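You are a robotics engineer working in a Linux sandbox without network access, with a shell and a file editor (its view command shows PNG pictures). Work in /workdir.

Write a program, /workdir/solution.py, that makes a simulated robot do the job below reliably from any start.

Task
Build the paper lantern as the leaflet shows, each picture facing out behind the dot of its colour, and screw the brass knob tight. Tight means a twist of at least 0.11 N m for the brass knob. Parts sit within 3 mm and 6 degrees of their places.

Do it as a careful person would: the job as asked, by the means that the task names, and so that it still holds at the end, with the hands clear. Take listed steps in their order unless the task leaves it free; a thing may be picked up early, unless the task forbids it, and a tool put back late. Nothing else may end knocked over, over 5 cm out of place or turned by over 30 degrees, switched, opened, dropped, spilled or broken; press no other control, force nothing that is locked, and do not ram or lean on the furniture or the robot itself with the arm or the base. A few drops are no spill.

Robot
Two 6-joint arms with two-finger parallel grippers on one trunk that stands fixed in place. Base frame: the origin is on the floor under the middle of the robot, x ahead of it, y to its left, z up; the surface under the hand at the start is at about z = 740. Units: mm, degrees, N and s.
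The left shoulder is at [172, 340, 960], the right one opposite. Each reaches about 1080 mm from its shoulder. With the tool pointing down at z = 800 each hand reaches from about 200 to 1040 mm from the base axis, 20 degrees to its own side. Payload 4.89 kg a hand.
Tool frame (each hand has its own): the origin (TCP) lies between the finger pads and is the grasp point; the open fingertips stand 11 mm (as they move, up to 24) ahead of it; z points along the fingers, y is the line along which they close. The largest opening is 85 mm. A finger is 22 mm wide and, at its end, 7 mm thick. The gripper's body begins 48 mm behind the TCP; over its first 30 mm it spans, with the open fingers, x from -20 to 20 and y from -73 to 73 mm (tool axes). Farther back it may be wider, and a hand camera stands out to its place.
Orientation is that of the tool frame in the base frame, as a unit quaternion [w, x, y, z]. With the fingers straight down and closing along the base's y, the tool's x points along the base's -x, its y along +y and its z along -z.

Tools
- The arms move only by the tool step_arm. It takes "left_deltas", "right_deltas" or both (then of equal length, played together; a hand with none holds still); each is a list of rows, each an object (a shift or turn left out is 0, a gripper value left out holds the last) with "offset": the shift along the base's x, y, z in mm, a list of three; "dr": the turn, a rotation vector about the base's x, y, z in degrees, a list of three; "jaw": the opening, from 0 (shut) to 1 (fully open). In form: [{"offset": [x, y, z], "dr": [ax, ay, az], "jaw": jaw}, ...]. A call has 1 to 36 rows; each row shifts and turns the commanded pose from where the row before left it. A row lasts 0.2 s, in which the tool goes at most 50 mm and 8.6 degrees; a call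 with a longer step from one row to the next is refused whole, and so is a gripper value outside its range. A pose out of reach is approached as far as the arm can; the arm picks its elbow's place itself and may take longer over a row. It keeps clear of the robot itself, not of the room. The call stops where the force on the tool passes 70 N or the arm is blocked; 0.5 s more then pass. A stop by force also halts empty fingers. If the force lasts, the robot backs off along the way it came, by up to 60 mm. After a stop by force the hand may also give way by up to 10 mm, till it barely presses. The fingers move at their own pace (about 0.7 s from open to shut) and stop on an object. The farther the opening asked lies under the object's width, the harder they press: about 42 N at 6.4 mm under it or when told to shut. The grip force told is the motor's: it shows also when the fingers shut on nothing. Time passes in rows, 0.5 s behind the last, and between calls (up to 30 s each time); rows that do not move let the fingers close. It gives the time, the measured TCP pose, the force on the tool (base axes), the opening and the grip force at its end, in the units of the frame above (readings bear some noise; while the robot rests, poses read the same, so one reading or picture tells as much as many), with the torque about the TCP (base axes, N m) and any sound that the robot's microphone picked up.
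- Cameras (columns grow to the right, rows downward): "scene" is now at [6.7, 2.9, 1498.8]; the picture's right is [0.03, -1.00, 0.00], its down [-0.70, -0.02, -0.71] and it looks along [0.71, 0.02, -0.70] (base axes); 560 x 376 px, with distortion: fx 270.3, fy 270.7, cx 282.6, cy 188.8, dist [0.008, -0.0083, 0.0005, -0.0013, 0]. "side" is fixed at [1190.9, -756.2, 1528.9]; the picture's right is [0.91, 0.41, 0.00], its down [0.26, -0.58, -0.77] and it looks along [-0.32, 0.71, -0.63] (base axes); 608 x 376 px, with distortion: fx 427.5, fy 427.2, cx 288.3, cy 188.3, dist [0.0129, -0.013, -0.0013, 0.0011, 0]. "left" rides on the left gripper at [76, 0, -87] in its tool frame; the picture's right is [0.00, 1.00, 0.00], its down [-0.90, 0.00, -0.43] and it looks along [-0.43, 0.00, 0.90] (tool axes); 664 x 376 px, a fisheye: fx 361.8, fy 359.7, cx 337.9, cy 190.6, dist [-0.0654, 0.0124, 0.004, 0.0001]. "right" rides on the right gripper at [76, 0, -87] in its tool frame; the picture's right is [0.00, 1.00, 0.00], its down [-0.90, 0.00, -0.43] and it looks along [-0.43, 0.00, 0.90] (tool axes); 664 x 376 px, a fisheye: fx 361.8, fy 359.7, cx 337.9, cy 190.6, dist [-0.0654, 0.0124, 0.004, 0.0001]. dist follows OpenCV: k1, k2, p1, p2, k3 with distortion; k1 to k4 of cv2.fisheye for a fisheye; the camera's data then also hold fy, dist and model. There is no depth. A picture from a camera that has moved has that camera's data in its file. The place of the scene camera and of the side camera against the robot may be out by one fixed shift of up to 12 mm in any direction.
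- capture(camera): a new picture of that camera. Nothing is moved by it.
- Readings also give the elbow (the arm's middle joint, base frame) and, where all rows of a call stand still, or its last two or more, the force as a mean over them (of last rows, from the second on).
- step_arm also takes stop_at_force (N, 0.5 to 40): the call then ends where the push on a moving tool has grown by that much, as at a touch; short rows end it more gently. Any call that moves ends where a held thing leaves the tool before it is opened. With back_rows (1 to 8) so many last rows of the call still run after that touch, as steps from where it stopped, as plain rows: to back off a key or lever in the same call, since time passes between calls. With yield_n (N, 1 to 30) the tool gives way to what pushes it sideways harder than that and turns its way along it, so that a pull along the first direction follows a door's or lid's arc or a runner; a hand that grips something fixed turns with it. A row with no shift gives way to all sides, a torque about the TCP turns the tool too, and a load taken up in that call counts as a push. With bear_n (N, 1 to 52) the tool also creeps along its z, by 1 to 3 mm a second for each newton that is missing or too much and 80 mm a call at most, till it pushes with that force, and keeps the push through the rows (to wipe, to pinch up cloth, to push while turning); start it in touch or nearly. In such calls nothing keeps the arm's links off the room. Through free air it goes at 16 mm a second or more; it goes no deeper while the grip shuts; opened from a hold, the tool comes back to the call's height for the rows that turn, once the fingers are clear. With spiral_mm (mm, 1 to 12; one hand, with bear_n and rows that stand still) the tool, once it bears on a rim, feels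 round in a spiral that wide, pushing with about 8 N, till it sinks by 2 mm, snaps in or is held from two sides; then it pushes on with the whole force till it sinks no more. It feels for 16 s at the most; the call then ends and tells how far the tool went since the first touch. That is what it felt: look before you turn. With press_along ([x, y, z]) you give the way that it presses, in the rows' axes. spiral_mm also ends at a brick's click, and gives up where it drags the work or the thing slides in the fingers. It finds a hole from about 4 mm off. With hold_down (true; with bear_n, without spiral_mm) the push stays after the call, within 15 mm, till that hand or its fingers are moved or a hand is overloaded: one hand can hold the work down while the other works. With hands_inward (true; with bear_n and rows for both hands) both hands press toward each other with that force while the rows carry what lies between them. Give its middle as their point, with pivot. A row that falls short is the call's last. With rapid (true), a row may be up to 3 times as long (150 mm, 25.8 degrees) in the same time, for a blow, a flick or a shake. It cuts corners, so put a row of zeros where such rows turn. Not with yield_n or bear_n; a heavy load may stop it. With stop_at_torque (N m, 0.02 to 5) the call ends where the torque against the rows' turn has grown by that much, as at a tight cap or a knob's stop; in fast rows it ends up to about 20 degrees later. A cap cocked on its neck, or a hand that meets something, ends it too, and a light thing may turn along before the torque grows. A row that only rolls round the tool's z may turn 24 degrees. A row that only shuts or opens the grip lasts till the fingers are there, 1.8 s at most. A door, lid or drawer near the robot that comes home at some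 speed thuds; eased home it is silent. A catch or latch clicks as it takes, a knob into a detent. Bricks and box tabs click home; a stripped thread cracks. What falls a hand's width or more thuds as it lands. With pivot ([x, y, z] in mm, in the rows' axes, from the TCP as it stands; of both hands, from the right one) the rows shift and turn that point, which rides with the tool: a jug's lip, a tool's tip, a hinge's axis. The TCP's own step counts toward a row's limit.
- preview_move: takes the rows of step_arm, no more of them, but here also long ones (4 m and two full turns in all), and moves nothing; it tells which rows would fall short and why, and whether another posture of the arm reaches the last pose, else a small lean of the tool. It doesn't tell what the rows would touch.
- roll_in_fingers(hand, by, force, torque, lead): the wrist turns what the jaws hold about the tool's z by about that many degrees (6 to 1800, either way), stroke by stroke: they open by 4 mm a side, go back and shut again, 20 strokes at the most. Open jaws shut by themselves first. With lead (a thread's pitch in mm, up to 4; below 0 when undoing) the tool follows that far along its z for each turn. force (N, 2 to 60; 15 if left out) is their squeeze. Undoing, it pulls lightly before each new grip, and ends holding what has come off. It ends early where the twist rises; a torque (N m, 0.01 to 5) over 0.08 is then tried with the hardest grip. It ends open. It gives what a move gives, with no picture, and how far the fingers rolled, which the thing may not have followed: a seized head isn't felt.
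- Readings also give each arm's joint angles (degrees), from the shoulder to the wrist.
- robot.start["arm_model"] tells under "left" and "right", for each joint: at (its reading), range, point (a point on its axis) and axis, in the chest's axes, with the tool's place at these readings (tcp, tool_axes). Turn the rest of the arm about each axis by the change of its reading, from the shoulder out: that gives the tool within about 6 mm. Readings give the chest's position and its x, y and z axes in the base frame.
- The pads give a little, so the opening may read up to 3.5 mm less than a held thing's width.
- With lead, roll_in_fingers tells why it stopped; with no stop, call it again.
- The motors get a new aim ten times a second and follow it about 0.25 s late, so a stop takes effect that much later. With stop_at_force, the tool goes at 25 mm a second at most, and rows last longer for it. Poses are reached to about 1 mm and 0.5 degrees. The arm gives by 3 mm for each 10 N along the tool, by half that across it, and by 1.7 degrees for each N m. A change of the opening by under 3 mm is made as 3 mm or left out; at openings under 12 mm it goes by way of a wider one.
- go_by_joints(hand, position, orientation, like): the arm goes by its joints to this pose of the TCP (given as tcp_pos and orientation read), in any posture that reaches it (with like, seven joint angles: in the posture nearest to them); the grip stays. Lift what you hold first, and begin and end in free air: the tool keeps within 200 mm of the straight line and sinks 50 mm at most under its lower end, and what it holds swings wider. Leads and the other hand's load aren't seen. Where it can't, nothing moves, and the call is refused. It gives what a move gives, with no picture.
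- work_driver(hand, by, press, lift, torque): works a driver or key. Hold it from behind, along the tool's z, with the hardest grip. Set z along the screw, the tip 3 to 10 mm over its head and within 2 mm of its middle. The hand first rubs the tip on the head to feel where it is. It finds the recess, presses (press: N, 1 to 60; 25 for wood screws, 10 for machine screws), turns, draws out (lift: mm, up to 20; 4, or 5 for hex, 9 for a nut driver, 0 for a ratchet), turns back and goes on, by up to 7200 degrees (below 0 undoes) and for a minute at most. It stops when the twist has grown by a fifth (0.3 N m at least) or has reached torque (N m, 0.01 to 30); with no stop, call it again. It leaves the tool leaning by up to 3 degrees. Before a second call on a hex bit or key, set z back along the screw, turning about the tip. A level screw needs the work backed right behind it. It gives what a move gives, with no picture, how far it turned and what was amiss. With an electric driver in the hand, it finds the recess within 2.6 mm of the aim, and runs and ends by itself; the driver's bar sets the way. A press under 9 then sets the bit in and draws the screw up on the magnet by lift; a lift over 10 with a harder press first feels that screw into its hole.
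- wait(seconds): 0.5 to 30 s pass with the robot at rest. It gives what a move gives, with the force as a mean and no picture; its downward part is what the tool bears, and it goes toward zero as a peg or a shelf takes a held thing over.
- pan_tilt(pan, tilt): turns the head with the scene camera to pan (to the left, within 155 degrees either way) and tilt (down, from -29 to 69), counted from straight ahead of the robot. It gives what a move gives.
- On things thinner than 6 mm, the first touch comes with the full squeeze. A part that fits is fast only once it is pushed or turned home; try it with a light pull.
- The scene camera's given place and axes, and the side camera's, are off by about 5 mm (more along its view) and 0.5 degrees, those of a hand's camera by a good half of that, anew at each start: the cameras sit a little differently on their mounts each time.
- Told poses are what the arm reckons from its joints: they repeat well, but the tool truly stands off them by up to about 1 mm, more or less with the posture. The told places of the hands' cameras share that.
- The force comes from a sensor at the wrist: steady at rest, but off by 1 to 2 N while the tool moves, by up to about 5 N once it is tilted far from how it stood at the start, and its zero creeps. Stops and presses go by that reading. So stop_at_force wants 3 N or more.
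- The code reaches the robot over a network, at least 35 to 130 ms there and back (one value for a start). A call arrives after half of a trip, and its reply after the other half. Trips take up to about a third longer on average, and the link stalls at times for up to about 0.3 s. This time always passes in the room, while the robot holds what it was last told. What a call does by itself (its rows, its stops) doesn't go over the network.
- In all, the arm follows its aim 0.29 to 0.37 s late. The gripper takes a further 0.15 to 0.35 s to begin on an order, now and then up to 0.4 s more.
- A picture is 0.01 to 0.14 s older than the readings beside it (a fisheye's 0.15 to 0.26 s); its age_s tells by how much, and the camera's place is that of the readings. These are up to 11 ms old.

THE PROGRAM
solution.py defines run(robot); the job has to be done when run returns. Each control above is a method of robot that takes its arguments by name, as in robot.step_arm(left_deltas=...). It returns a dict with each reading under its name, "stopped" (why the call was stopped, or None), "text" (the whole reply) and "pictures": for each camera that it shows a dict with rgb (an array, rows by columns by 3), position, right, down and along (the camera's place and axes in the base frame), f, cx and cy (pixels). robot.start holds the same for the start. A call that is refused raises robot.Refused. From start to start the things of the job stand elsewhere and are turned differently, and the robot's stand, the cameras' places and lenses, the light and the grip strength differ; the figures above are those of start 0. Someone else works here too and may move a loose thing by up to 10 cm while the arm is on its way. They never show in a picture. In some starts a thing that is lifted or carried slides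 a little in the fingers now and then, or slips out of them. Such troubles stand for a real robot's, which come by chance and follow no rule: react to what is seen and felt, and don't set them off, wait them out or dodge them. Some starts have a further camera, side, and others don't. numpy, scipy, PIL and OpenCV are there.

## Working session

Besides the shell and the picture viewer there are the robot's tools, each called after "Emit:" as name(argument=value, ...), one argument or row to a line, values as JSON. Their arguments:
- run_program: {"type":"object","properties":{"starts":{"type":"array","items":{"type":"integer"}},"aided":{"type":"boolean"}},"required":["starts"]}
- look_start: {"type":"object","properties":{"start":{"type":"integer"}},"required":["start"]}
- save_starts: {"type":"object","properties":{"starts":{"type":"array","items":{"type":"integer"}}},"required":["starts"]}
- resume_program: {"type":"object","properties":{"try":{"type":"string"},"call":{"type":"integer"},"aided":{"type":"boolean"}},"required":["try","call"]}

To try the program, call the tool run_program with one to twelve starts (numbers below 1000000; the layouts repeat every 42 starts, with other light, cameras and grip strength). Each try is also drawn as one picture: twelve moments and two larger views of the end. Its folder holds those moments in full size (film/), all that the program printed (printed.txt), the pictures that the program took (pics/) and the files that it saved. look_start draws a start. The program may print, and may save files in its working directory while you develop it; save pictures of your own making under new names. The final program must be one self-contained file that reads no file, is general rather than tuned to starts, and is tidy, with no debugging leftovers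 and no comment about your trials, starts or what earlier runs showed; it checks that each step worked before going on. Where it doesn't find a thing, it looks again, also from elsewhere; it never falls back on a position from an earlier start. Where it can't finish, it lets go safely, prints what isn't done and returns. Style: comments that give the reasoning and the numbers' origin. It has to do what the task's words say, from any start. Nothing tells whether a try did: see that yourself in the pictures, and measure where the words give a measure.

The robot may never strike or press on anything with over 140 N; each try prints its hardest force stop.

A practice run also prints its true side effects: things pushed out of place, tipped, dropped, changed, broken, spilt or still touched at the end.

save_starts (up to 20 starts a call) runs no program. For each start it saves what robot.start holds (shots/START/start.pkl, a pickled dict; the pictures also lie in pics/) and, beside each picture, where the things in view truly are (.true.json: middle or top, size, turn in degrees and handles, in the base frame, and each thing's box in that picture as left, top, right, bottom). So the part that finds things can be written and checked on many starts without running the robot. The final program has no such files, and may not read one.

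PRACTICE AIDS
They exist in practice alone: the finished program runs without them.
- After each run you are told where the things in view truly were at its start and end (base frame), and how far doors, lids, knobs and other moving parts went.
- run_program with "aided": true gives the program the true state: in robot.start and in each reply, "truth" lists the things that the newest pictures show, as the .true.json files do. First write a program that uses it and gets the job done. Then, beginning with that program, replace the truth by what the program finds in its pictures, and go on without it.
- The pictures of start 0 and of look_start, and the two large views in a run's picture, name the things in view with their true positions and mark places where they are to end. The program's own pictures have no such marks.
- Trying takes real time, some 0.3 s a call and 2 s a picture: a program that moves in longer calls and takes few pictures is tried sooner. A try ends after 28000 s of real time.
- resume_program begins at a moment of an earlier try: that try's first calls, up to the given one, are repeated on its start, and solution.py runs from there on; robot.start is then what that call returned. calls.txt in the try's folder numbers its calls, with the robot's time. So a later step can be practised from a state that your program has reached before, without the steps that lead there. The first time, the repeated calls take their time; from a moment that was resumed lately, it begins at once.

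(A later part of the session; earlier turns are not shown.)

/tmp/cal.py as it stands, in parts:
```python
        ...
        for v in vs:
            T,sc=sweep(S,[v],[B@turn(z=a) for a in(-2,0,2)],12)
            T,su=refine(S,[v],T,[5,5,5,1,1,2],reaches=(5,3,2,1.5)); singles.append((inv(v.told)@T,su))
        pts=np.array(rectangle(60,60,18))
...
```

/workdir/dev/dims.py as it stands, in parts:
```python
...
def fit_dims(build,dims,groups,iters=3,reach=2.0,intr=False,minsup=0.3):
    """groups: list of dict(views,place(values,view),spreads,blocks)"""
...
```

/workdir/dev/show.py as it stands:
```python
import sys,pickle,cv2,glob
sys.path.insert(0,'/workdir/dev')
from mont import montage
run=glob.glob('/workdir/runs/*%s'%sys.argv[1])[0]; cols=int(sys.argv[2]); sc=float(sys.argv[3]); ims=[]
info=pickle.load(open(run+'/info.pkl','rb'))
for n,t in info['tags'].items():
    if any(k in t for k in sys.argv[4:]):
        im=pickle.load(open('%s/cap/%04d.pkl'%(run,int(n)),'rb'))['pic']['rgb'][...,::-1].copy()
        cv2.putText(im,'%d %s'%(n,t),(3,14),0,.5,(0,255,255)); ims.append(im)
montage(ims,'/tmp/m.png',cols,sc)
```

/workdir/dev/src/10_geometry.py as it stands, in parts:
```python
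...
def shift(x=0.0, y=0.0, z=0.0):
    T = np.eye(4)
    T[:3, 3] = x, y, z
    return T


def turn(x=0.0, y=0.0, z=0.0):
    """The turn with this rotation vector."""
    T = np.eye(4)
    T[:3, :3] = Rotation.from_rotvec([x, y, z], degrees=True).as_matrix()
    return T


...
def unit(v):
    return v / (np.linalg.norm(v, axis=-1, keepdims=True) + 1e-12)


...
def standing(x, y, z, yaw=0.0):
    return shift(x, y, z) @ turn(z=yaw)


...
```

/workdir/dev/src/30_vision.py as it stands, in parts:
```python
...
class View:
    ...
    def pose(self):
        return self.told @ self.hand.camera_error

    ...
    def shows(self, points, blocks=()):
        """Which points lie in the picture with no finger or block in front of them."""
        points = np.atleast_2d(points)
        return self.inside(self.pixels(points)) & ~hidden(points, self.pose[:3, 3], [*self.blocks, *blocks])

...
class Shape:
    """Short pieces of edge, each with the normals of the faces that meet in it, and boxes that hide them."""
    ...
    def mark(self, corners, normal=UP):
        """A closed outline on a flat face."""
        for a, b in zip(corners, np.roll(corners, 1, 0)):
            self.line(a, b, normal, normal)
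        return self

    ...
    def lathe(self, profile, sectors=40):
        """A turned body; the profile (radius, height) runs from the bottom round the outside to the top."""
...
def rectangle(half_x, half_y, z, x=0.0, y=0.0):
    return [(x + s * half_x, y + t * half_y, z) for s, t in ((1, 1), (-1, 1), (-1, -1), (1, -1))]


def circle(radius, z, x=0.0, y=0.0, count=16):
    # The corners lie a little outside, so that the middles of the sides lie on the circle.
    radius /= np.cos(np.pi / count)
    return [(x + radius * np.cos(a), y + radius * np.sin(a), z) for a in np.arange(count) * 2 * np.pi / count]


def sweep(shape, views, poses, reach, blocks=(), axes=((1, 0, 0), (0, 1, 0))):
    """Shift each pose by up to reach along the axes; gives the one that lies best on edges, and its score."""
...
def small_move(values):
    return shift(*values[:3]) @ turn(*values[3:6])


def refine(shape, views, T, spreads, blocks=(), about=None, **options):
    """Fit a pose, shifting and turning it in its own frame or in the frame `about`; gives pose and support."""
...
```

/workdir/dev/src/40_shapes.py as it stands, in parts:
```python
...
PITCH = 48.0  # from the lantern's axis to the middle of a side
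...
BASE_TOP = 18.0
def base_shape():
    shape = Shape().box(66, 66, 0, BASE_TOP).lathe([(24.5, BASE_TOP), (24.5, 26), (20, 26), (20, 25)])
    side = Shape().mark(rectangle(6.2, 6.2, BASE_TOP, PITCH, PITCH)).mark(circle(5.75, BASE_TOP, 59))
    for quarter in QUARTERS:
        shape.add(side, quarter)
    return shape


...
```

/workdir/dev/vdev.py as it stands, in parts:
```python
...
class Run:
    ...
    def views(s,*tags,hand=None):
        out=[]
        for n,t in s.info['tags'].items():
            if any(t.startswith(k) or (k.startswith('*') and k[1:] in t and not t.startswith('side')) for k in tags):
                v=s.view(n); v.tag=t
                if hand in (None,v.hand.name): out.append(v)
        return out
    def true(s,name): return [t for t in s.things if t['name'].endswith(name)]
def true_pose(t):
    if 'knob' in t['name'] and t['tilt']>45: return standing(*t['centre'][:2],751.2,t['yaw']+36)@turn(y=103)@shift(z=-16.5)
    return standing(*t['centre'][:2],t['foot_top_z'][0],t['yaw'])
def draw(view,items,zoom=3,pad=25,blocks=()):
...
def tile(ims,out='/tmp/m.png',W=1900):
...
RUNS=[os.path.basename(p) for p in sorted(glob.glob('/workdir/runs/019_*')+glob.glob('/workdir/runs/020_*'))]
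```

```bash
cd /workdir/dev; cat exp_common.py; cat mont.py; cat tab.py; ls /workdir/runs; python3 show.py 020_start126 3 0.9 survey
```

```text
import sys; sys.path.insert(0,'/workdir/dev')
exec(open('/workdir/dev/src/10_geometry.py').read()); exec(open('/workdir/dev/src/20_arm.py').read())
from devtools import Logged
from tab import truth as shot_truth
np.set_printoptions(precision=1,suppress=True,linewidth=150)
def box(T,half,z0): return (T@shift(z=z0+half[2]),half,False)
class H:
    solids=[]
    def __init__(s,robot,name): s.robot=robot; s.name=name; s.arm=Arm(name); s.load=np.zeros((0,4))
    def pose(s):
        r=s.robot.last; q=r[s.name+'_orientation']; T=shift(*r[s.name+'_tcp_pos']); T[:3,:3]=Rotation.from_quat([*q[1:],q[0]]).as_matrix(); return T
    def q(s): return np.delete(s.robot.last[s.name+'_joint angles'],2)
    def rows(s,rows,**kw): return s.robot.step_arm(**{s.name+'_deltas':rows},**kw)
    def play(s,poses,step=45,settle=2,jaw=None,**kw):
        rows=[]; A=s.pose()
        for B in poses:
            d,a=apart(A,B); n=int(max(d/step,a/8))+1
            rows+=[dict(offset=list((B[:3,3]-A[:3,3])/n),dr=list(rotvec(B@inv(A))/n)) for _ in range(n)]; A=B
        rows+=[{} for _ in range(settle)]
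        if jaw is not None: rows[0]['jaw']=jaw/85
        for k in range(0,len(rows),36):
            r=s.rows(rows[k:k+36],**kw)
            if r['stopped']: break
        return r
    def to(s,T,**kw): return s.play([T],**kw)
    def fine(s,T):
        for k in range(3):
            d,a=apart(s.pose(),T)
            if d<0.25 and a<0.15: break
            s.to(T,step=10)
    def by(s,x=0,y=0,z=0,**kw): return s.play([shift(x,y,z)@s.pose()],**kw)
    def go(s,T,**kw):
        other=Arm('left' if s.name=='right' else 'right')
        room=Room(H.solids+[(shift(700,0,640),(900,900,100),False)],other.balls(np.delete(s.robot.last[other.name+'_joint angles'],2),hand_balls(85))[0])
        way=find_path(s.arm,s.q(),s.arm.joints(T),np.r_[hand_balls(s.robot.last[s.name+'_finger_gap']),s.load],room); assert way is not None
        poses=[]; a=s.q()
        for b in way:
            A,B=s.arm.forward([a,b])[0]; n=int(max(np.abs(b-a).max()/7,apart(A,B)[0]/40,apart(A,B)[1]/7.5))+2
            poses+=list(s.arm.forward(np.linspace(a,b,n))[0][1:]); a=b
        return s.play(poses[:-1]+[T],**kw)
    def jaw(s,mm): return s.rows([dict(jaw=mm/85)])
    def snap(s): return s.robot.capture(camera=s.name)
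    def tell(s,*names,near=None):
        for t in s.robot.seen:
            if any(n in t['name'] for n in names) and (near is None or np.hypot(*(np.array(t['centre'][:2])-near))<90): print('   TRUE',t['name'],t['centre'],t['yaw'],t['tilt'],{k:v for k,v in t.items() if k not in('name','centre','yaw','tilt','size','box','foot_top_z')} or '')
def best(h,poses,gs):
    c=[]
    for G in gs:
        q=[h.arm.joints(T@G) for T in poses]
        if all(a is not None for a in q): c.append((sum(abs(a[5]) for a in q),len(c),G))
    return min(c)[2]
def held(G,half,mid):
    b=box_balls(half,mid); b[:,:3]=apply(inv(G),b[:,:3]); return b
import sys,cv2,numpy as np
def montage(files,out,cols=3,scale=1.0,label=True):
    ims=[]
    for f in files:
        im=cv2.imread(f) if isinstance(f,str) else f
        if scale!=1: im=cv2.resize(im,None,fx=scale,fy=scale,interpolation=cv2.INTER_CUBIC if scale>1 else cv2.INTER_AREA)
        if label and isinstance(f,str):
            im=im.copy(); cv2.putText(im,'/'.join(f.split('/')[-3::2]),(4,14),0,0.45,(0,255,255),1)
        ims.append(im)
    h=max(i.shape[0] for i in ims); w=max(i.shape[1] for i in ims)
    rows=(len(ims)+cols-1)//cols
    M=np.zeros((rows*h,cols*w,3),np.uint8)
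    for k,i in enumerate(ims):
        M[k//cols*h:k//cols*h+i.shape[0],k%cols*w:k%cols*w+i.shape[1]]=i
    cv2.imwrite(out,M)
if __name__=='__main__':
    montage(sys.argv[4:],sys.argv[1],int(sys.argv[2]),float(sys.argv[3]))
import json,glob,pickle,os,numpy as np
def truth(s):
    T={}
    for f in sorted(glob.glob(f'/workdir/shots/{s}/pics/*.true.json')):
        for t in json.load(open(f))['things']:
            T[(t['name'],tuple(t['centre']))]=t
    return list(T.values())
if __name__=='__main__':
    names=set()
    for s in range(44):
        d=pickle.load(open(f'/workdir/shots/{s}/start.pkl','rb'))
        T=truth(s)
        print(s,list(d['pictures']),d['left_tcp_pos'],d['right_tcp_pos'],d['head pan, tilt'])
        out=[]
        for t in sorted(T,key=lambda t:t['name']):
            names.add((t['name'],tuple(t['size'])))
            if t['name'] in('grooved post',) or t['name'].endswith('panel'): continue
            out.append('%s(%d,%d,%d|%d,%d)'%(t['name'].split()[-1][:4] if 'holder' not in t['name'] else t['name'][:3]+'H',*t['centre'],t['yaw'],t['tilt']))
        print('    ',' '.join(out))
    for n in sorted(names): print(n)
002_start1
005_start10
006_start10
007_start1
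008_start1
009_start1
010_start1
011_start1
012_start1
013_start1
014_start1
015_start1
016_start1
017_start1
018_start1
018_start45
019_start100
019_start166
019_start77
019_start94
020_start126
020_start138
020_start150
020_start157
020_start160
020_start165
020_start178
020_start208
```

View /tmp/m.png

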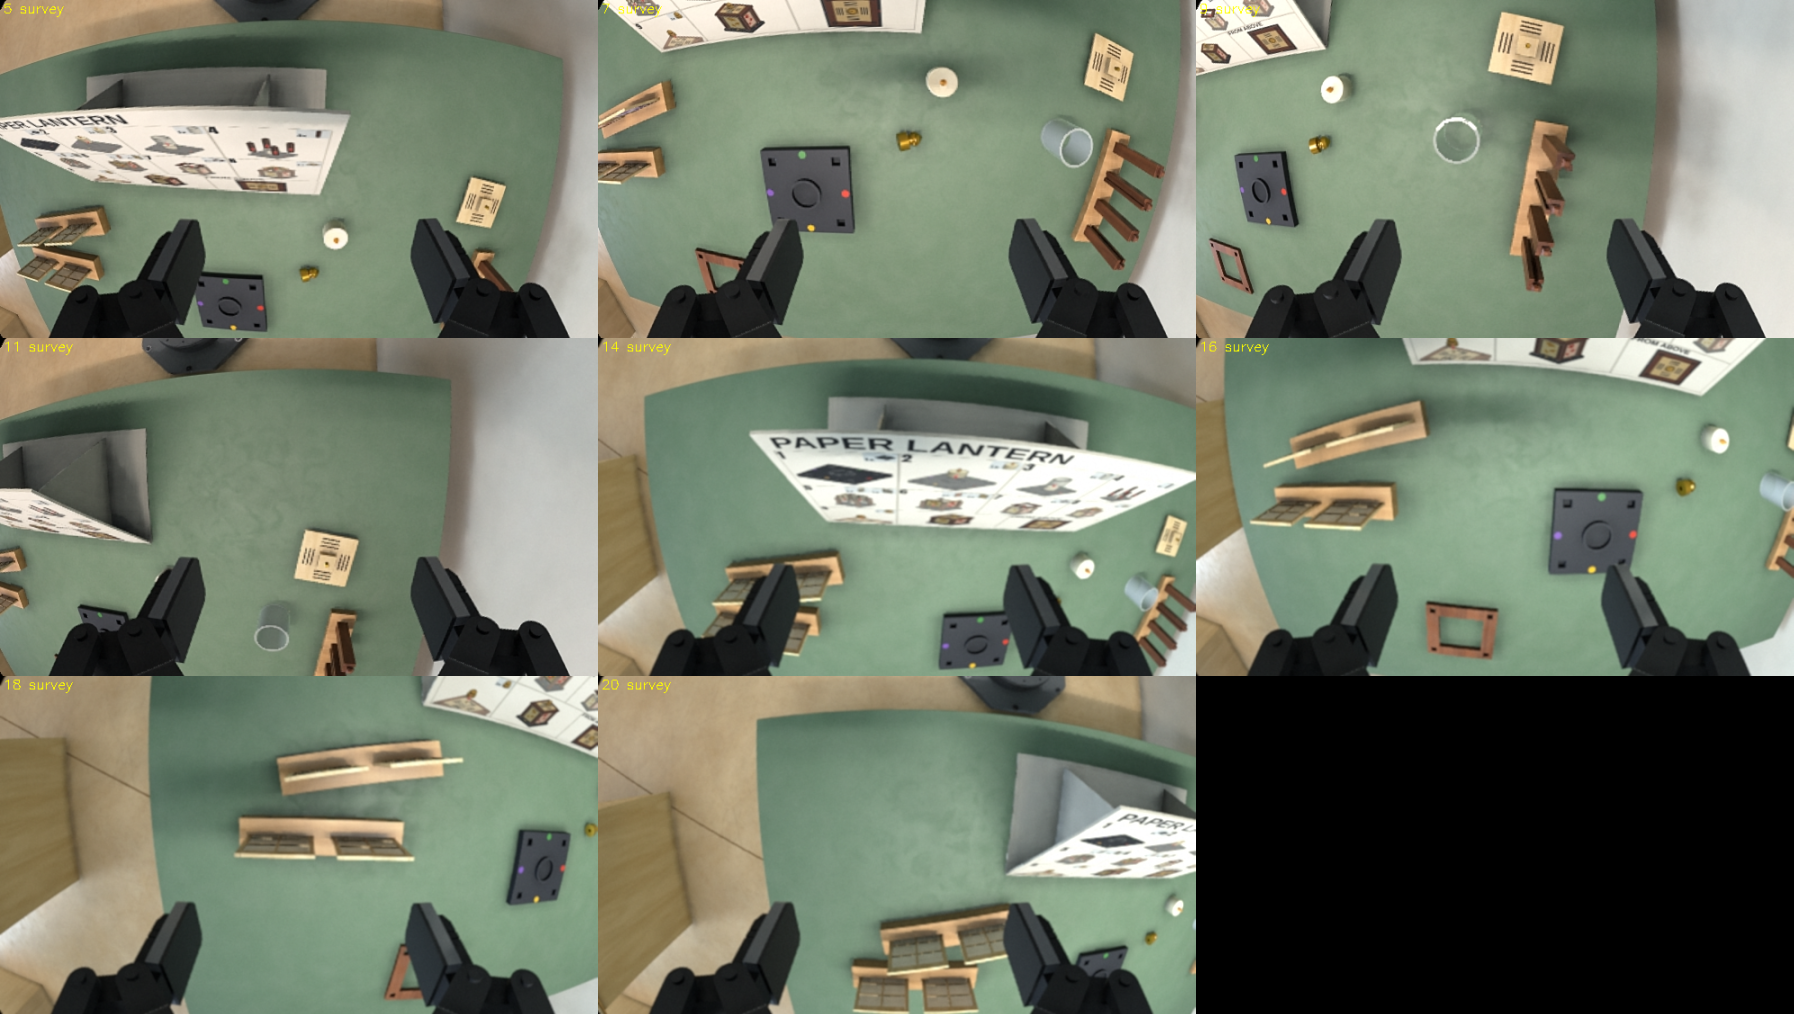

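```bash
cd /workdir/dev; python3 - <<'E'
import re
s=open('src/40_shapes.py').read()
s=s.replace('''    shape = Shape().box(66, 66, 0, BASE_TOP).lathe([(24.5, BASE_TOP), (24.5, 26), (20, 26), (20, 25)])
    side = Shape().mark(rectangle(6.2, 6.2, BASE_TOP, PITCH, PITCH)).mark(circle(5.75, BASE_TOP, 59))''','''    shape = Shape().box(66, 66, 2, BASE_TOP).lathe([(0, BASE_TOP), (23.3, BASE_TOP), (23.3, 26), (19.7, 26), (19.7, 25)])
    side = Shape().mark(rectangle(6, 6, BASE_TOP, PITCH, PITCH)).mark(circle(5.55, BASE_TOP + 0.5, 58.6))''')
open('src/40_shapes.py','w').write(s)
s=open('/tmp/cal.py').read()
s=s.replace('''T,sc=sweep(S,[v],[B@turn(z=a) for a in(-2,0,2)],12)
            T,su=refine(S,[v],T,[5,5,5,1,1,2],reaches=(5,3,2,1.5))''','''ray=unit(B[:3,3]-v.pose[:3,3]); T,sc=sweep(S,[v],[shift(*d*ray)@B@turn(z=a) for a in(-1.5,0,1.5) for d in (-8,-4,0,4,8)],12)
            T,su=refine(S,[v],T,[5,5,5,1,1,2],reaches=(4,3,2,1.5))''')
open('cal.py','w').write(s)
E
python3 cal.py
```

```text
start100 l err [-0.72 -1.59  3.99] [-0.08 -0.01  0.47] base [ 0.77  1.29 -0.13] -0.23 sup 0.86 scat [0.21 0.2 ] 0.8s
start100 r err [-0.73 -0.66  1.74] [-0.23  0.03 -0.04] base [ 0.03 -0.35 -0.48] 0.23 sup 0.86 scat [0.08 0.48] 0.7s
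start166 l err [-2.71 -0.3   3.34] [-0.1  -0.13  0.13] base [-0.04 -0.15 -0.41] -0.06 sup 0.87 scat [0.13 0.13] 0.8s
start166 r err [-1.33 -0.08  4.58] [-0.54 -0.05  0.37] base [ 0.02  0.02 -0.03] -0.42 sup 0.83 scat [0.21 0.23] 0.8s
start77 l err [ 3.1  -0.87  1.95] [-0.4   0.14 -0.18] base [ 0.58 -0.87  0.85] 0.26 sup 0.89 scat [0.14 0.13] 0.8s
start77 r err [ 1.9  -2.32 -5.81] [-0.27  0.36 -0.25] base [ 0.08 -0.33 -0.32] 0.19 sup 0.85 scat [0.16 0.33] 0.7s
start94 l err [-0.53  1.6   4.39] [-0.14 -0.1   0.17] base [ 0.03  0.27 -0.4 ] 0.07 sup 0.88 scat [0.08 0.12] 0.7s
start94 r err [-0.83 -1.67 -0.02] [ 0.21  0.32 -0.52] base [ 0.24  0.14 -0.44] 0.48 sup 0.72 scat [0.68 0.49] 0.8s
start126 l err [-1.93  0.05 -3.22] [-0.18  0.17 -0.04] base [-0.35  0.23 -0.75] 0.13 sup 0.87 scat [0.09 0.2 ] 0.8s
start126 r err [-0.07 -3.83 -2.81] [-0.41 -0.06 -0.19] base [ 0.13 -0.52 -0.6 ] 0.00 sup 0.80 scat [0.28 0.09] 0.8s
start138 l err [ 0.29 -1.41  0.58] [-0.26 -0.11 -0.05] base [-0.02  0.49 -1.14] -0.08 sup 0.85 scat [0.3  0.34] 0.8s
start138 r err [ 0.48 -0.58  0.75] [-0.31 -0.07  0.03] base [-0.02 -0.84  0.46] -0.09 sup 0.87 scat [0.1  0.18] 0.7s
start150 l err [-0.35 -1.27  1.77] [-0.14  0.24 -0.31] base [ 0.33 -0.45 -0.98] 0.25 sup 0.83 scat [0.24 0.14] 0.8s
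start150 r err [ 0.34 -0.35  4.69] [-0.15  0.28 -0.18] base [-0.31 -0.33 -0.37] 0.38 sup 0.85 scat [0.25 0.17] 0.7s
start157 l err [ 0.1  -0.53 -0.28] [-0.55  0.25 -0.31] base [-0.49 -0.08 -0.7 ] 0.06 sup 0.86 scat [0.1  0.16] 0.7s
start157 r err [-3.65 -0.51  1.69] [-0.21  0.41  0.06] base [-0.87 -0.72 -1.  ] 0.34 sup 0.83 scat [0.26 0.08] 0.7s
start160 l err [ 0.1  -4.12 -8.38] [-0.37  0.34  0.04] base [ 0.12 -0.31 -0.31] -0.06 sup 0.85 scat [0.27 0.24] 0.7s
start160 r err [1.52 0.27 2.41] [-0.23 -0.24  0.16] base [-0.    0.49 -0.13] -0.15 sup 0.87 scat [0.16 0.11] 0.7s
start165 l err [-2.62  1.21  0.95] [ 0.23  0.06 -0.39] base [-0.32 -0.16 -0.22] 0.04 sup 0.84 scat [0.15 0.15] 0.7s
start165 r err [-1.71 -3.    2.24] [-0.32 -0.23 -0.18] base [-0.33 -0.02 -0.45] -0.03 sup 0.86 scat [0.13 0.12] 0.7s
start178 l err [-1.83  1.42 -3.32] [ 0.09 -0.4   0.17] base [-0.22 -1.13 -0.91] -0.27 sup 0.85 scat [0.27 0.32] 0.8s
start178 r err [-0.51 -1.02  5.49] [-0.29  0.13  0.11] base [-0.31 -0.35 -0.21] -0.14 sup 0.84 scat [0.21 0.05] 0.8s
start208 l err [-0.31  1.4   0.83] [-0.05  0.28  0.02] base [-0.29  1.26 -0.69] -0.13 sup 0.82 scat [0.12 0.07] 0.7s
start208 r err [ 1.02 -2.36  0.79] [-0.23  0.12  0.31] base [ 0.35 -0.99 -1.12] -0.01 sup 0.87 scat [0.12 0.15] 0.7s
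```

View /tmp/m.png

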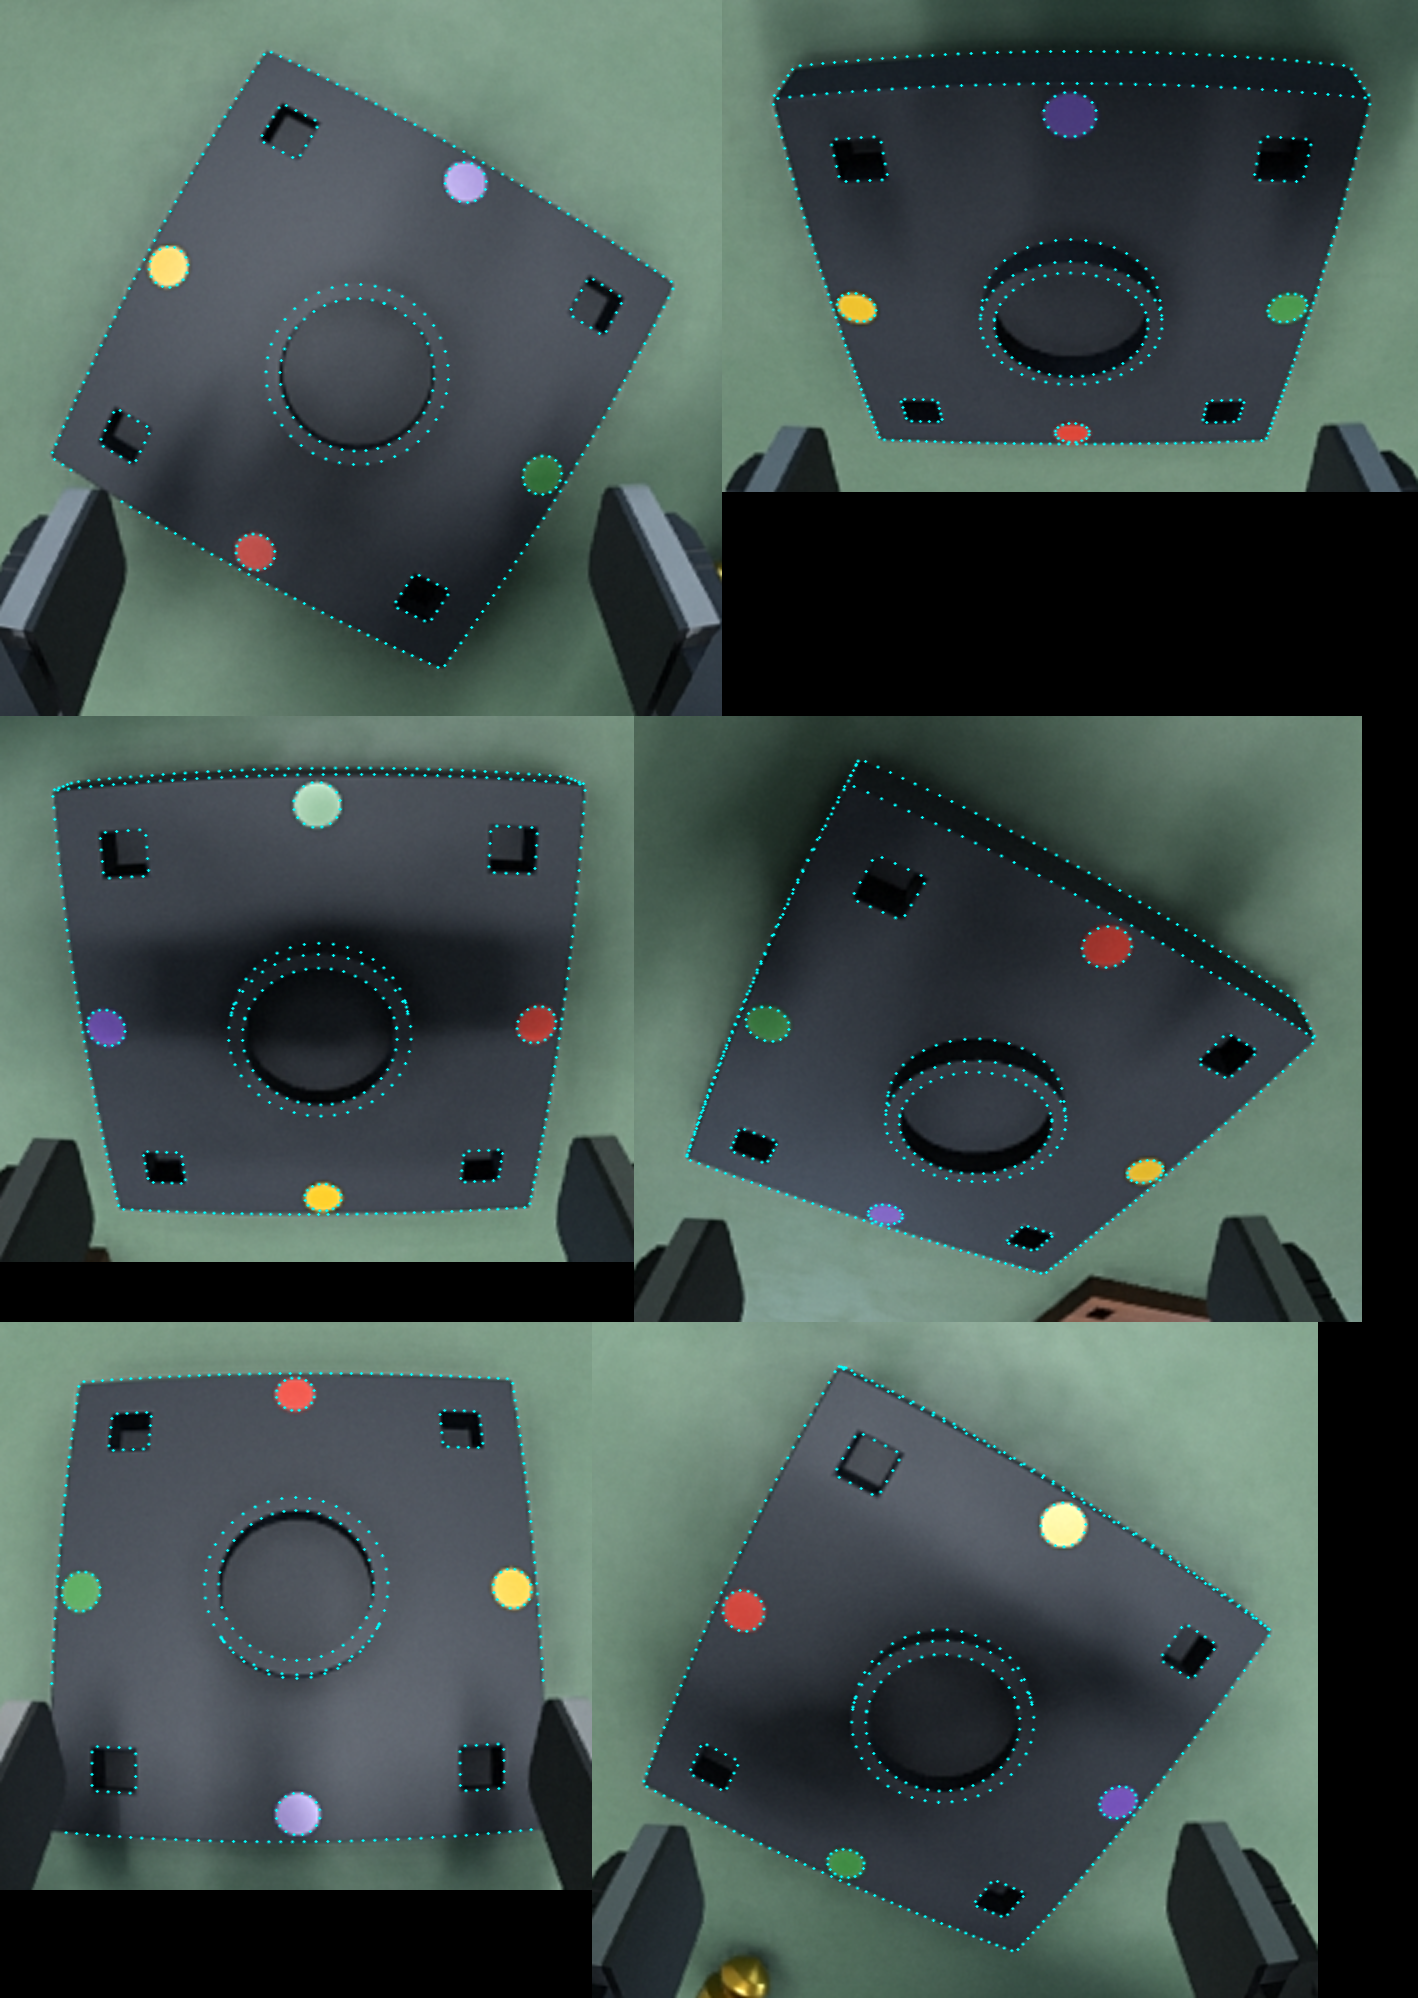

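```bash
cd /workdir/dev; cat > /tmp/a.py <<'E'
exec(open('/workdir/dev/vdev.py').read())
ims=[]
for name in RUNS[4:8]:
    r=Run(name)
    for k in sys.argv[1].split(','):
        for v in r.views('*'+k)[:int(sys.argv[3])]:
            xy=np.array(v.tag.split()[-2:],float); t=min(r.true(k),key=lambda t:np.hypot(*(t['centre'][:2]-xy)))
            T,su=refine(SHAPES[k],[v],true_pose(t),[1,1,0,0,0,1])
            ims.append(draw(v,[(SHAPES[k],T)],float(sys.argv[2]),12))
tile(ims)
E
python3 /tmp/a.py lid,frame 2 1
```

```text
(no output)
```

View /tmp/m.png

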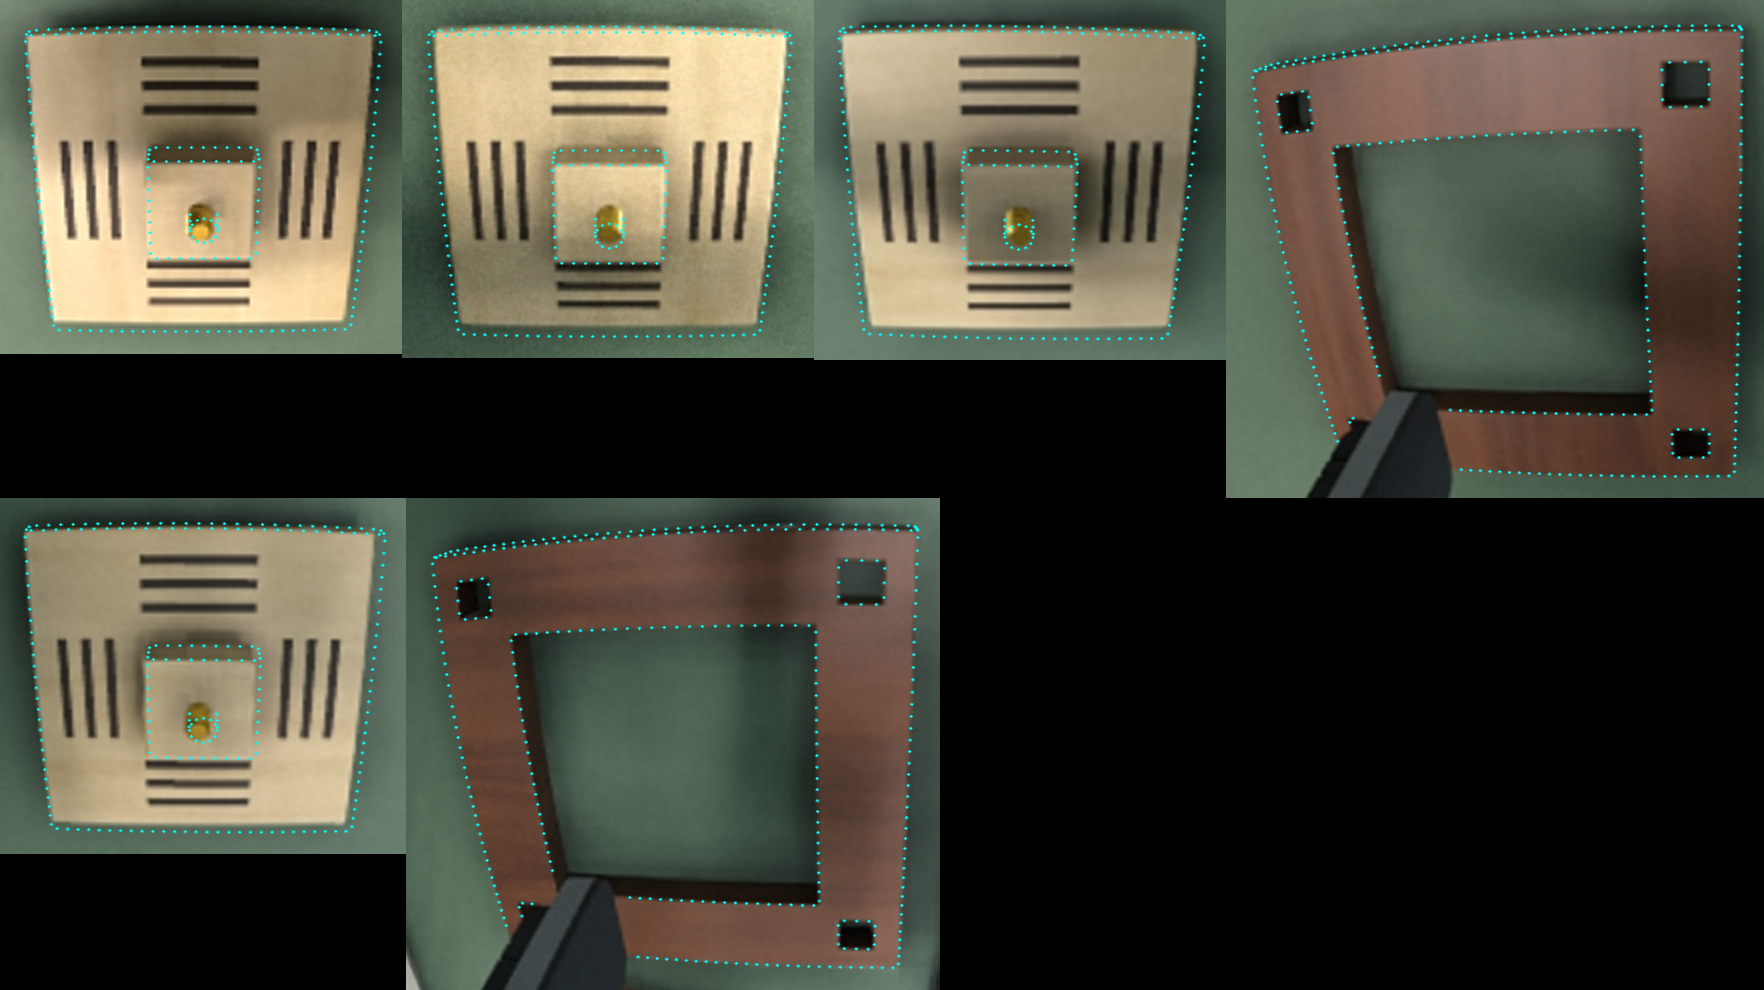

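```bash
cd /workdir/dev; cat >> dims.py <<'E'
def groups_for(k,maxd=330,spreads=(.6,.6,.4,.1,.1,.4),runs=None,minviews=None):
    G=[]
    for name in runs or RUNS:
        r=Run(name); ts=r.true(k)
        if k in('chimney','candle','lid','frame','knob') and len(ts)!=1: continue
        others=[t for t in r.things if not t['name'].endswith(k)]
        bl=[(standing(*t['centre'],t['yaw']),np.array(t['size'])/2) for t in others if 'knob' not in t['name'] and 'frame' not in t['name']]
        for v in r.views('survey','calib','side','*'+k):
            for t in ts:
                T=true_pose(t)
                if np.linalg.norm(v.pose[:3,3]-t['centre'])<maxd and v.shows(np.array(t['centre']),[b for b in bl if np.linalg.norm(b[0][:2,3]-T[:2,3])>110])[0]:
                    G.append(dict(views=[v],T=T,place=lambda x,v,T=T:inv(v.pose)@T@small_move(x),spreads=spreads,blocks=[b for b in bl if np.linalg.norm(b[0][:2,3]-T[:2,3])>110]))
    print(k,len(G),'views'); return G
def show_groups(S,G,zoom=3,n=12):
    rng=np.random.default_rng(1)
    tile([draw(g['views'][0],[(S,g['views'][0].pose@g['place'](g['x'],g['views'][0]))],zoom,12,g['blocks']) for g in [G[i] for i in rng.permutation(len(G))[:n]]])
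E
cat > /tmp/a.py <<'E'
exec(open('/workdir/dev/dims.py').read())
def lid(h,top,low,bh,bt,sr,st,sl,s0,sp,sw):
    shape=Shape().box(h,h,low,top).box(bh,bh,top,bt).lathe([(sr,bt),(sr,st),(0,st)],12)
    side=Shape()
    for k in range(3): side.mark(rectangle(sw,sl,top,s0+k*sp))
    for q in QUARTERS: shape.add(side,q)
    return shape
G=groups_for('lid')
S=fit_dims(lid,dict(h=42,top=12,low=7,bh=13,bt=25,sr=3,st=35,sl=14,s0=22,sp=6,sw=1.1),G,6)
show_groups(S,G,2.5,14)
E
python3 /tmp/a.py
```

```text
lid 26 views
h=41.91 top=12.01 low=7.44 bh=12.96 bt=24.96 sr=2.85 st=34.35 sl=13.98 s0=22.04 sp=6.02 sw=1.15  sup 0.89 min 0.66 medres 0.27
h=41.91 top=12.00 low=7.57 bh=12.94 bt=24.88 sr=2.87 st=33.97 sl=13.98 s0=22.04 sp=6.03 sw=1.15  sup 0.89 min 0.64 medres 0.24
h=41.91 top=11.99 low=7.58 bh=12.94 bt=24.83 sr=2.89 st=33.82 sl=13.99 s0=22.05 sp=6.03 sw=1.15  sup 0.89 min 0.64 medres 0.23
h=41.91 top=11.99 low=7.58 bh=12.93 bt=24.82 sr=2.90 st=33.74 sl=13.99 s0=22.05 sp=6.03 sw=1.15  sup 0.89 min 0.64 medres 0.23
h=41.91 top=11.98 low=7.58 bh=12.93 bt=24.81 sr=2.91 st=33.69 sl=13.99 s0=22.05 sp=6.03 sw=1.15  sup 0.89 min 0.64 medres 0.24
h=41.91 top=11.98 low=7.58 bh=12.93 bt=24.81 sr=2.91 st=33.68 sl=13.99 s0=22.05 sp=6.03 sw=1.15  sup 0.89 min 0.64 medres 0.24
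   sd [0.03 0.13 0.14 0.02 0.13 0.03 0.15 0.02 0.02 0.01 0.01]
```

View /tmp/m.png

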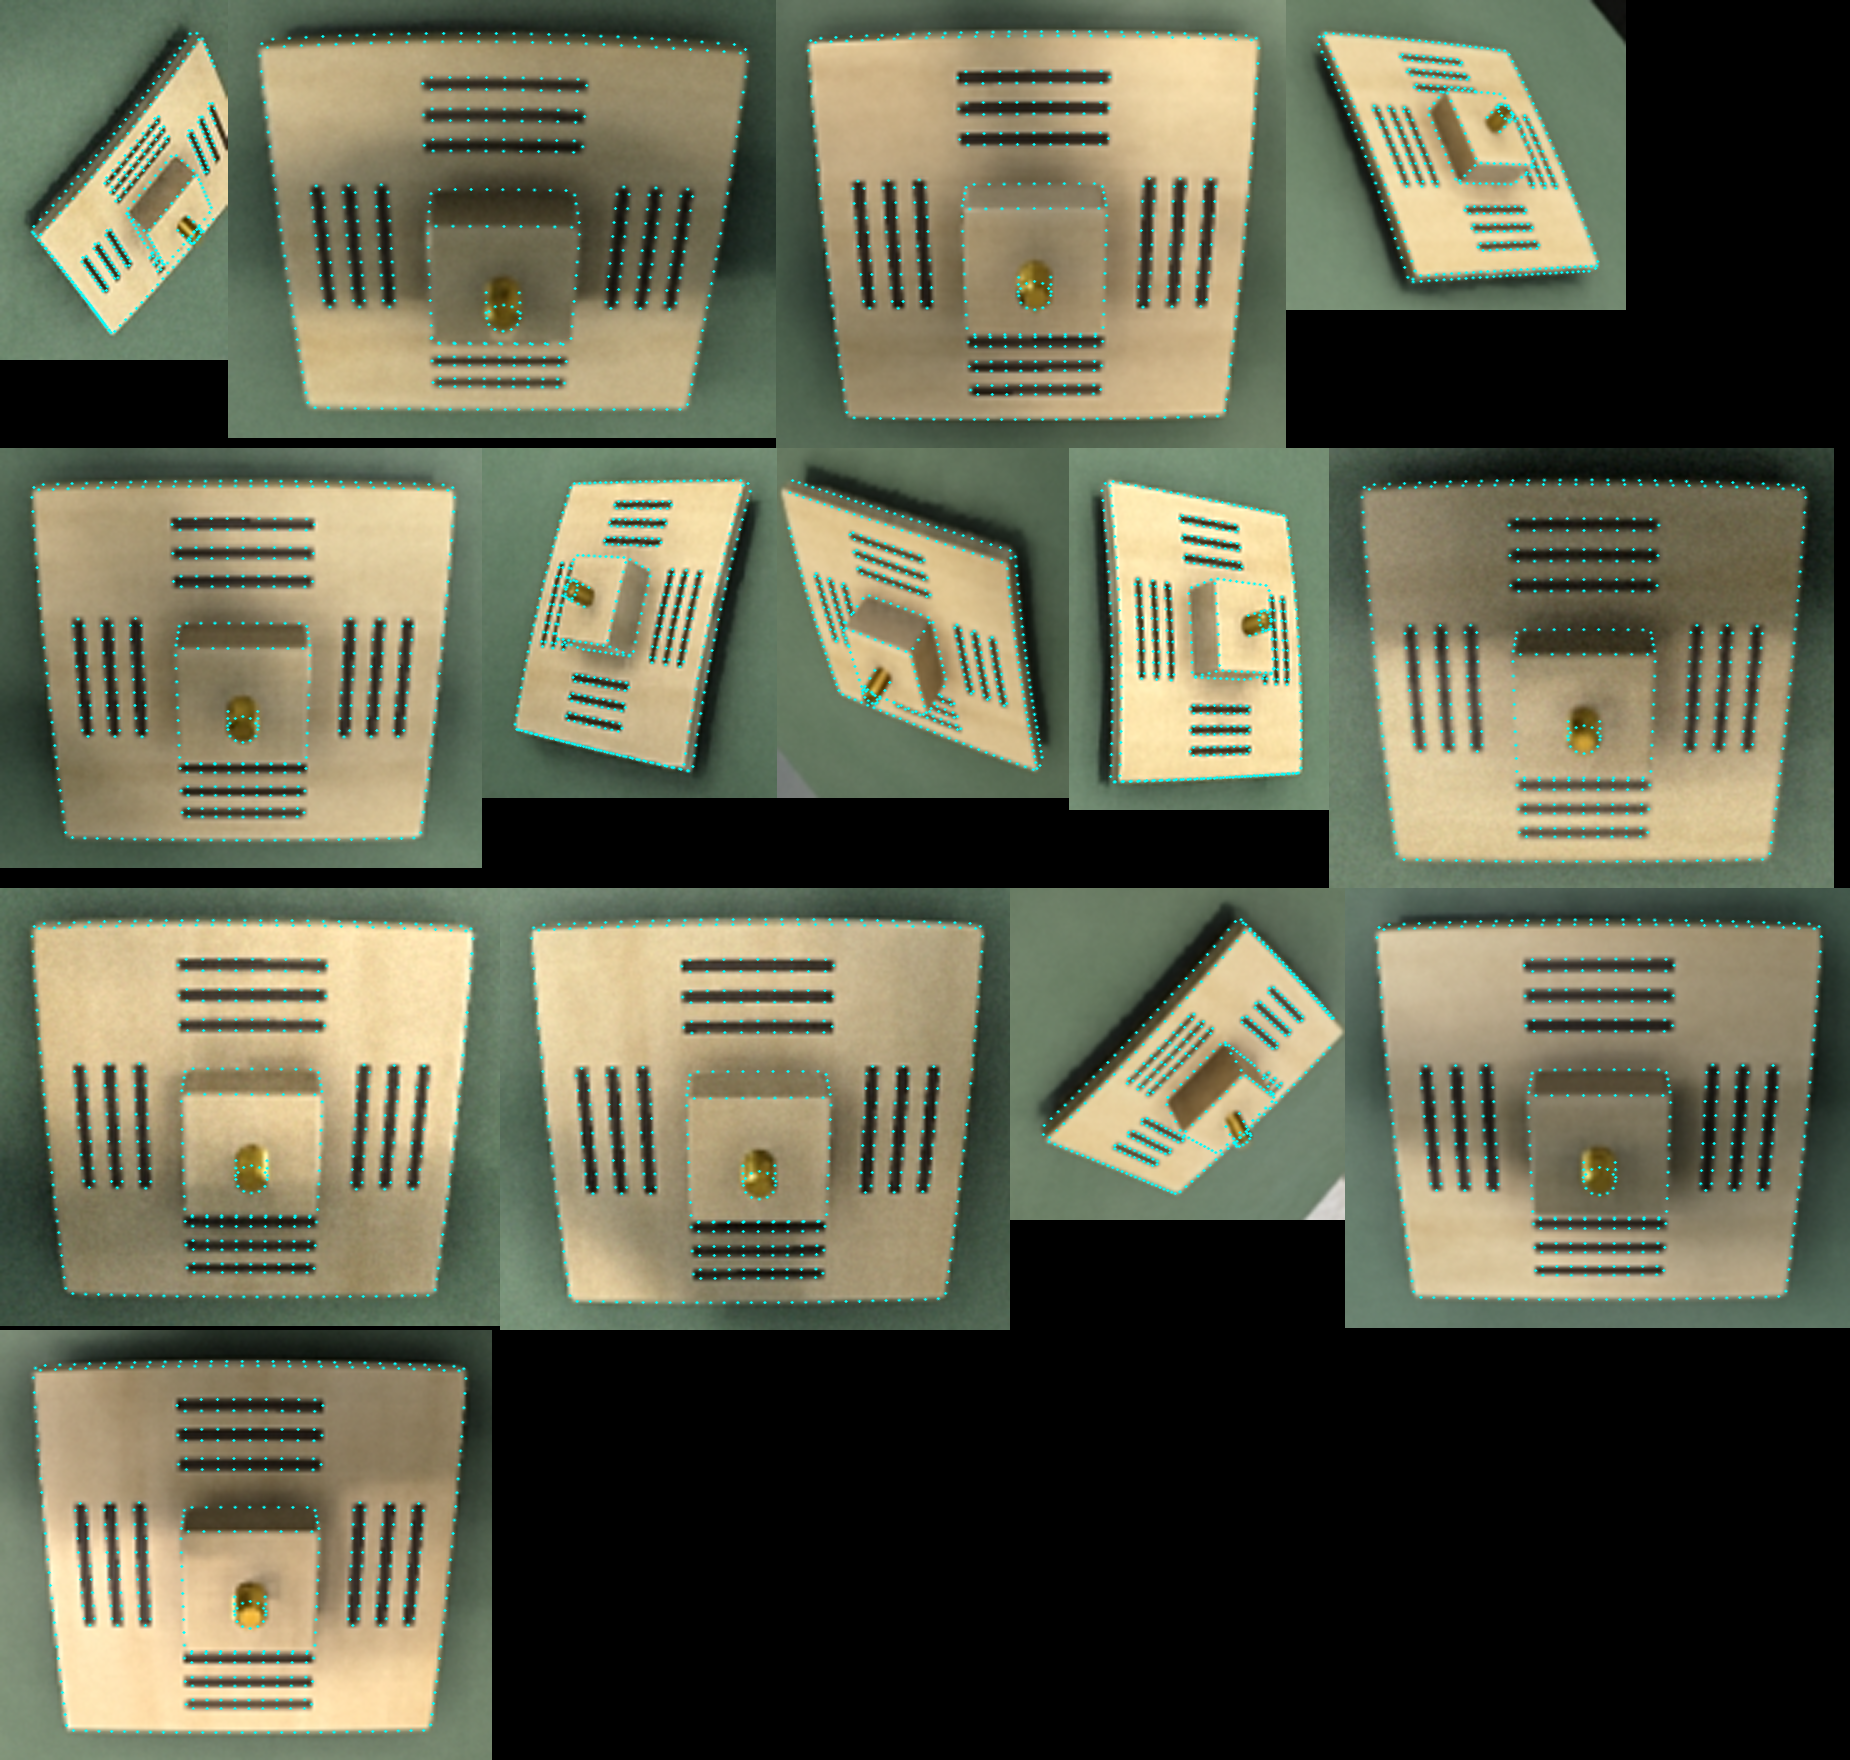

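```bash
cd /workdir/dev; cat > /tmp/a.py <<'E'
exec(open('/workdir/dev/dims.py').read())
def frame(h,top,inn,hole):
    shape=Shape().box(h,h,0,top); shape.blocks=[]; shape.mark(rectangle(inn,inn,top))
    for q in QUARTERS: shape.add(Shape().mark(rectangle(hole,hole,top,48,48)),q)
    return shape
fit_dims(frame,dict(h=60,top=11,inn=38,hole=5),groups_for('frame'),3)
ims=[]
def keep(S,G,z,n):
    show_groups(S,G,z,n); ims.append(cv2.imread('/tmp/m.png'))
def candle(r,top): return Shape().lathe([(0,0),(r,0),(r,top),(0,top)])
G=groups_for('candle'); keep(fit_dims(candle,dict(r=19,top=32),G,5),G,2.5,7)
def chim(r,ri,top): return Shape().lathe([(ri,0),(r,0),(r,top),(ri,top),(ri,top-1)])
G=groups_for('chimney'); keep(fit_dims(chim,dict(r=27.5,ri=25,top=66),G,5),G,2,6)
tile(ims)
E
python3 /tmp/a.py
```

```text
frame 36 views
h=59.94 top=10.42 inn=38.06 hole=4.97  sup 0.94 min 0.87 medres 0.19
h=59.94 top=10.56 inn=38.05 hole=4.97  sup 0.94 min 0.87 medres 0.15
h=59.94 top=10.53 inn=38.05 hole=4.97  sup 0.94 min 0.86 medres 0.15
   sd [0.02 0.03 0.01 0.01]
candle 51 views
r=19.06 top=31.95  sup 0.82 min 0.63 medres 0.25
r=19.05 top=31.97  sup 0.80 min 0.38 medres 0.25
r=19.05 top=31.95  sup 0.81 min 0.44 medres 0.24
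r=19.05 top=31.94  sup 0.81 min 0.59 medres 0.24
r=19.06 top=31.89  sup 0.81 min 0.61 medres 0.24
   sd [0.01 0.05]
chimney 24 views
r=27.57 ri=24.03 top=66.28  sup 0.62 min 0.49 medres 0.35
r=27.56 ri=24.15 top=66.21  sup 0.83 min 0.49 medres 0.23
r=27.56 ri=24.13 top=66.21  sup 0.83 min 0.49 medres 0.21
r=27.56 ri=24.13 top=66.21  sup 0.84 min 0.49 medres 0.21
r=27.56 ri=24.13 top=66.21  sup 0.84 min 0.49 medres 0.21
   sd [0.02 0.02 0.08]
```

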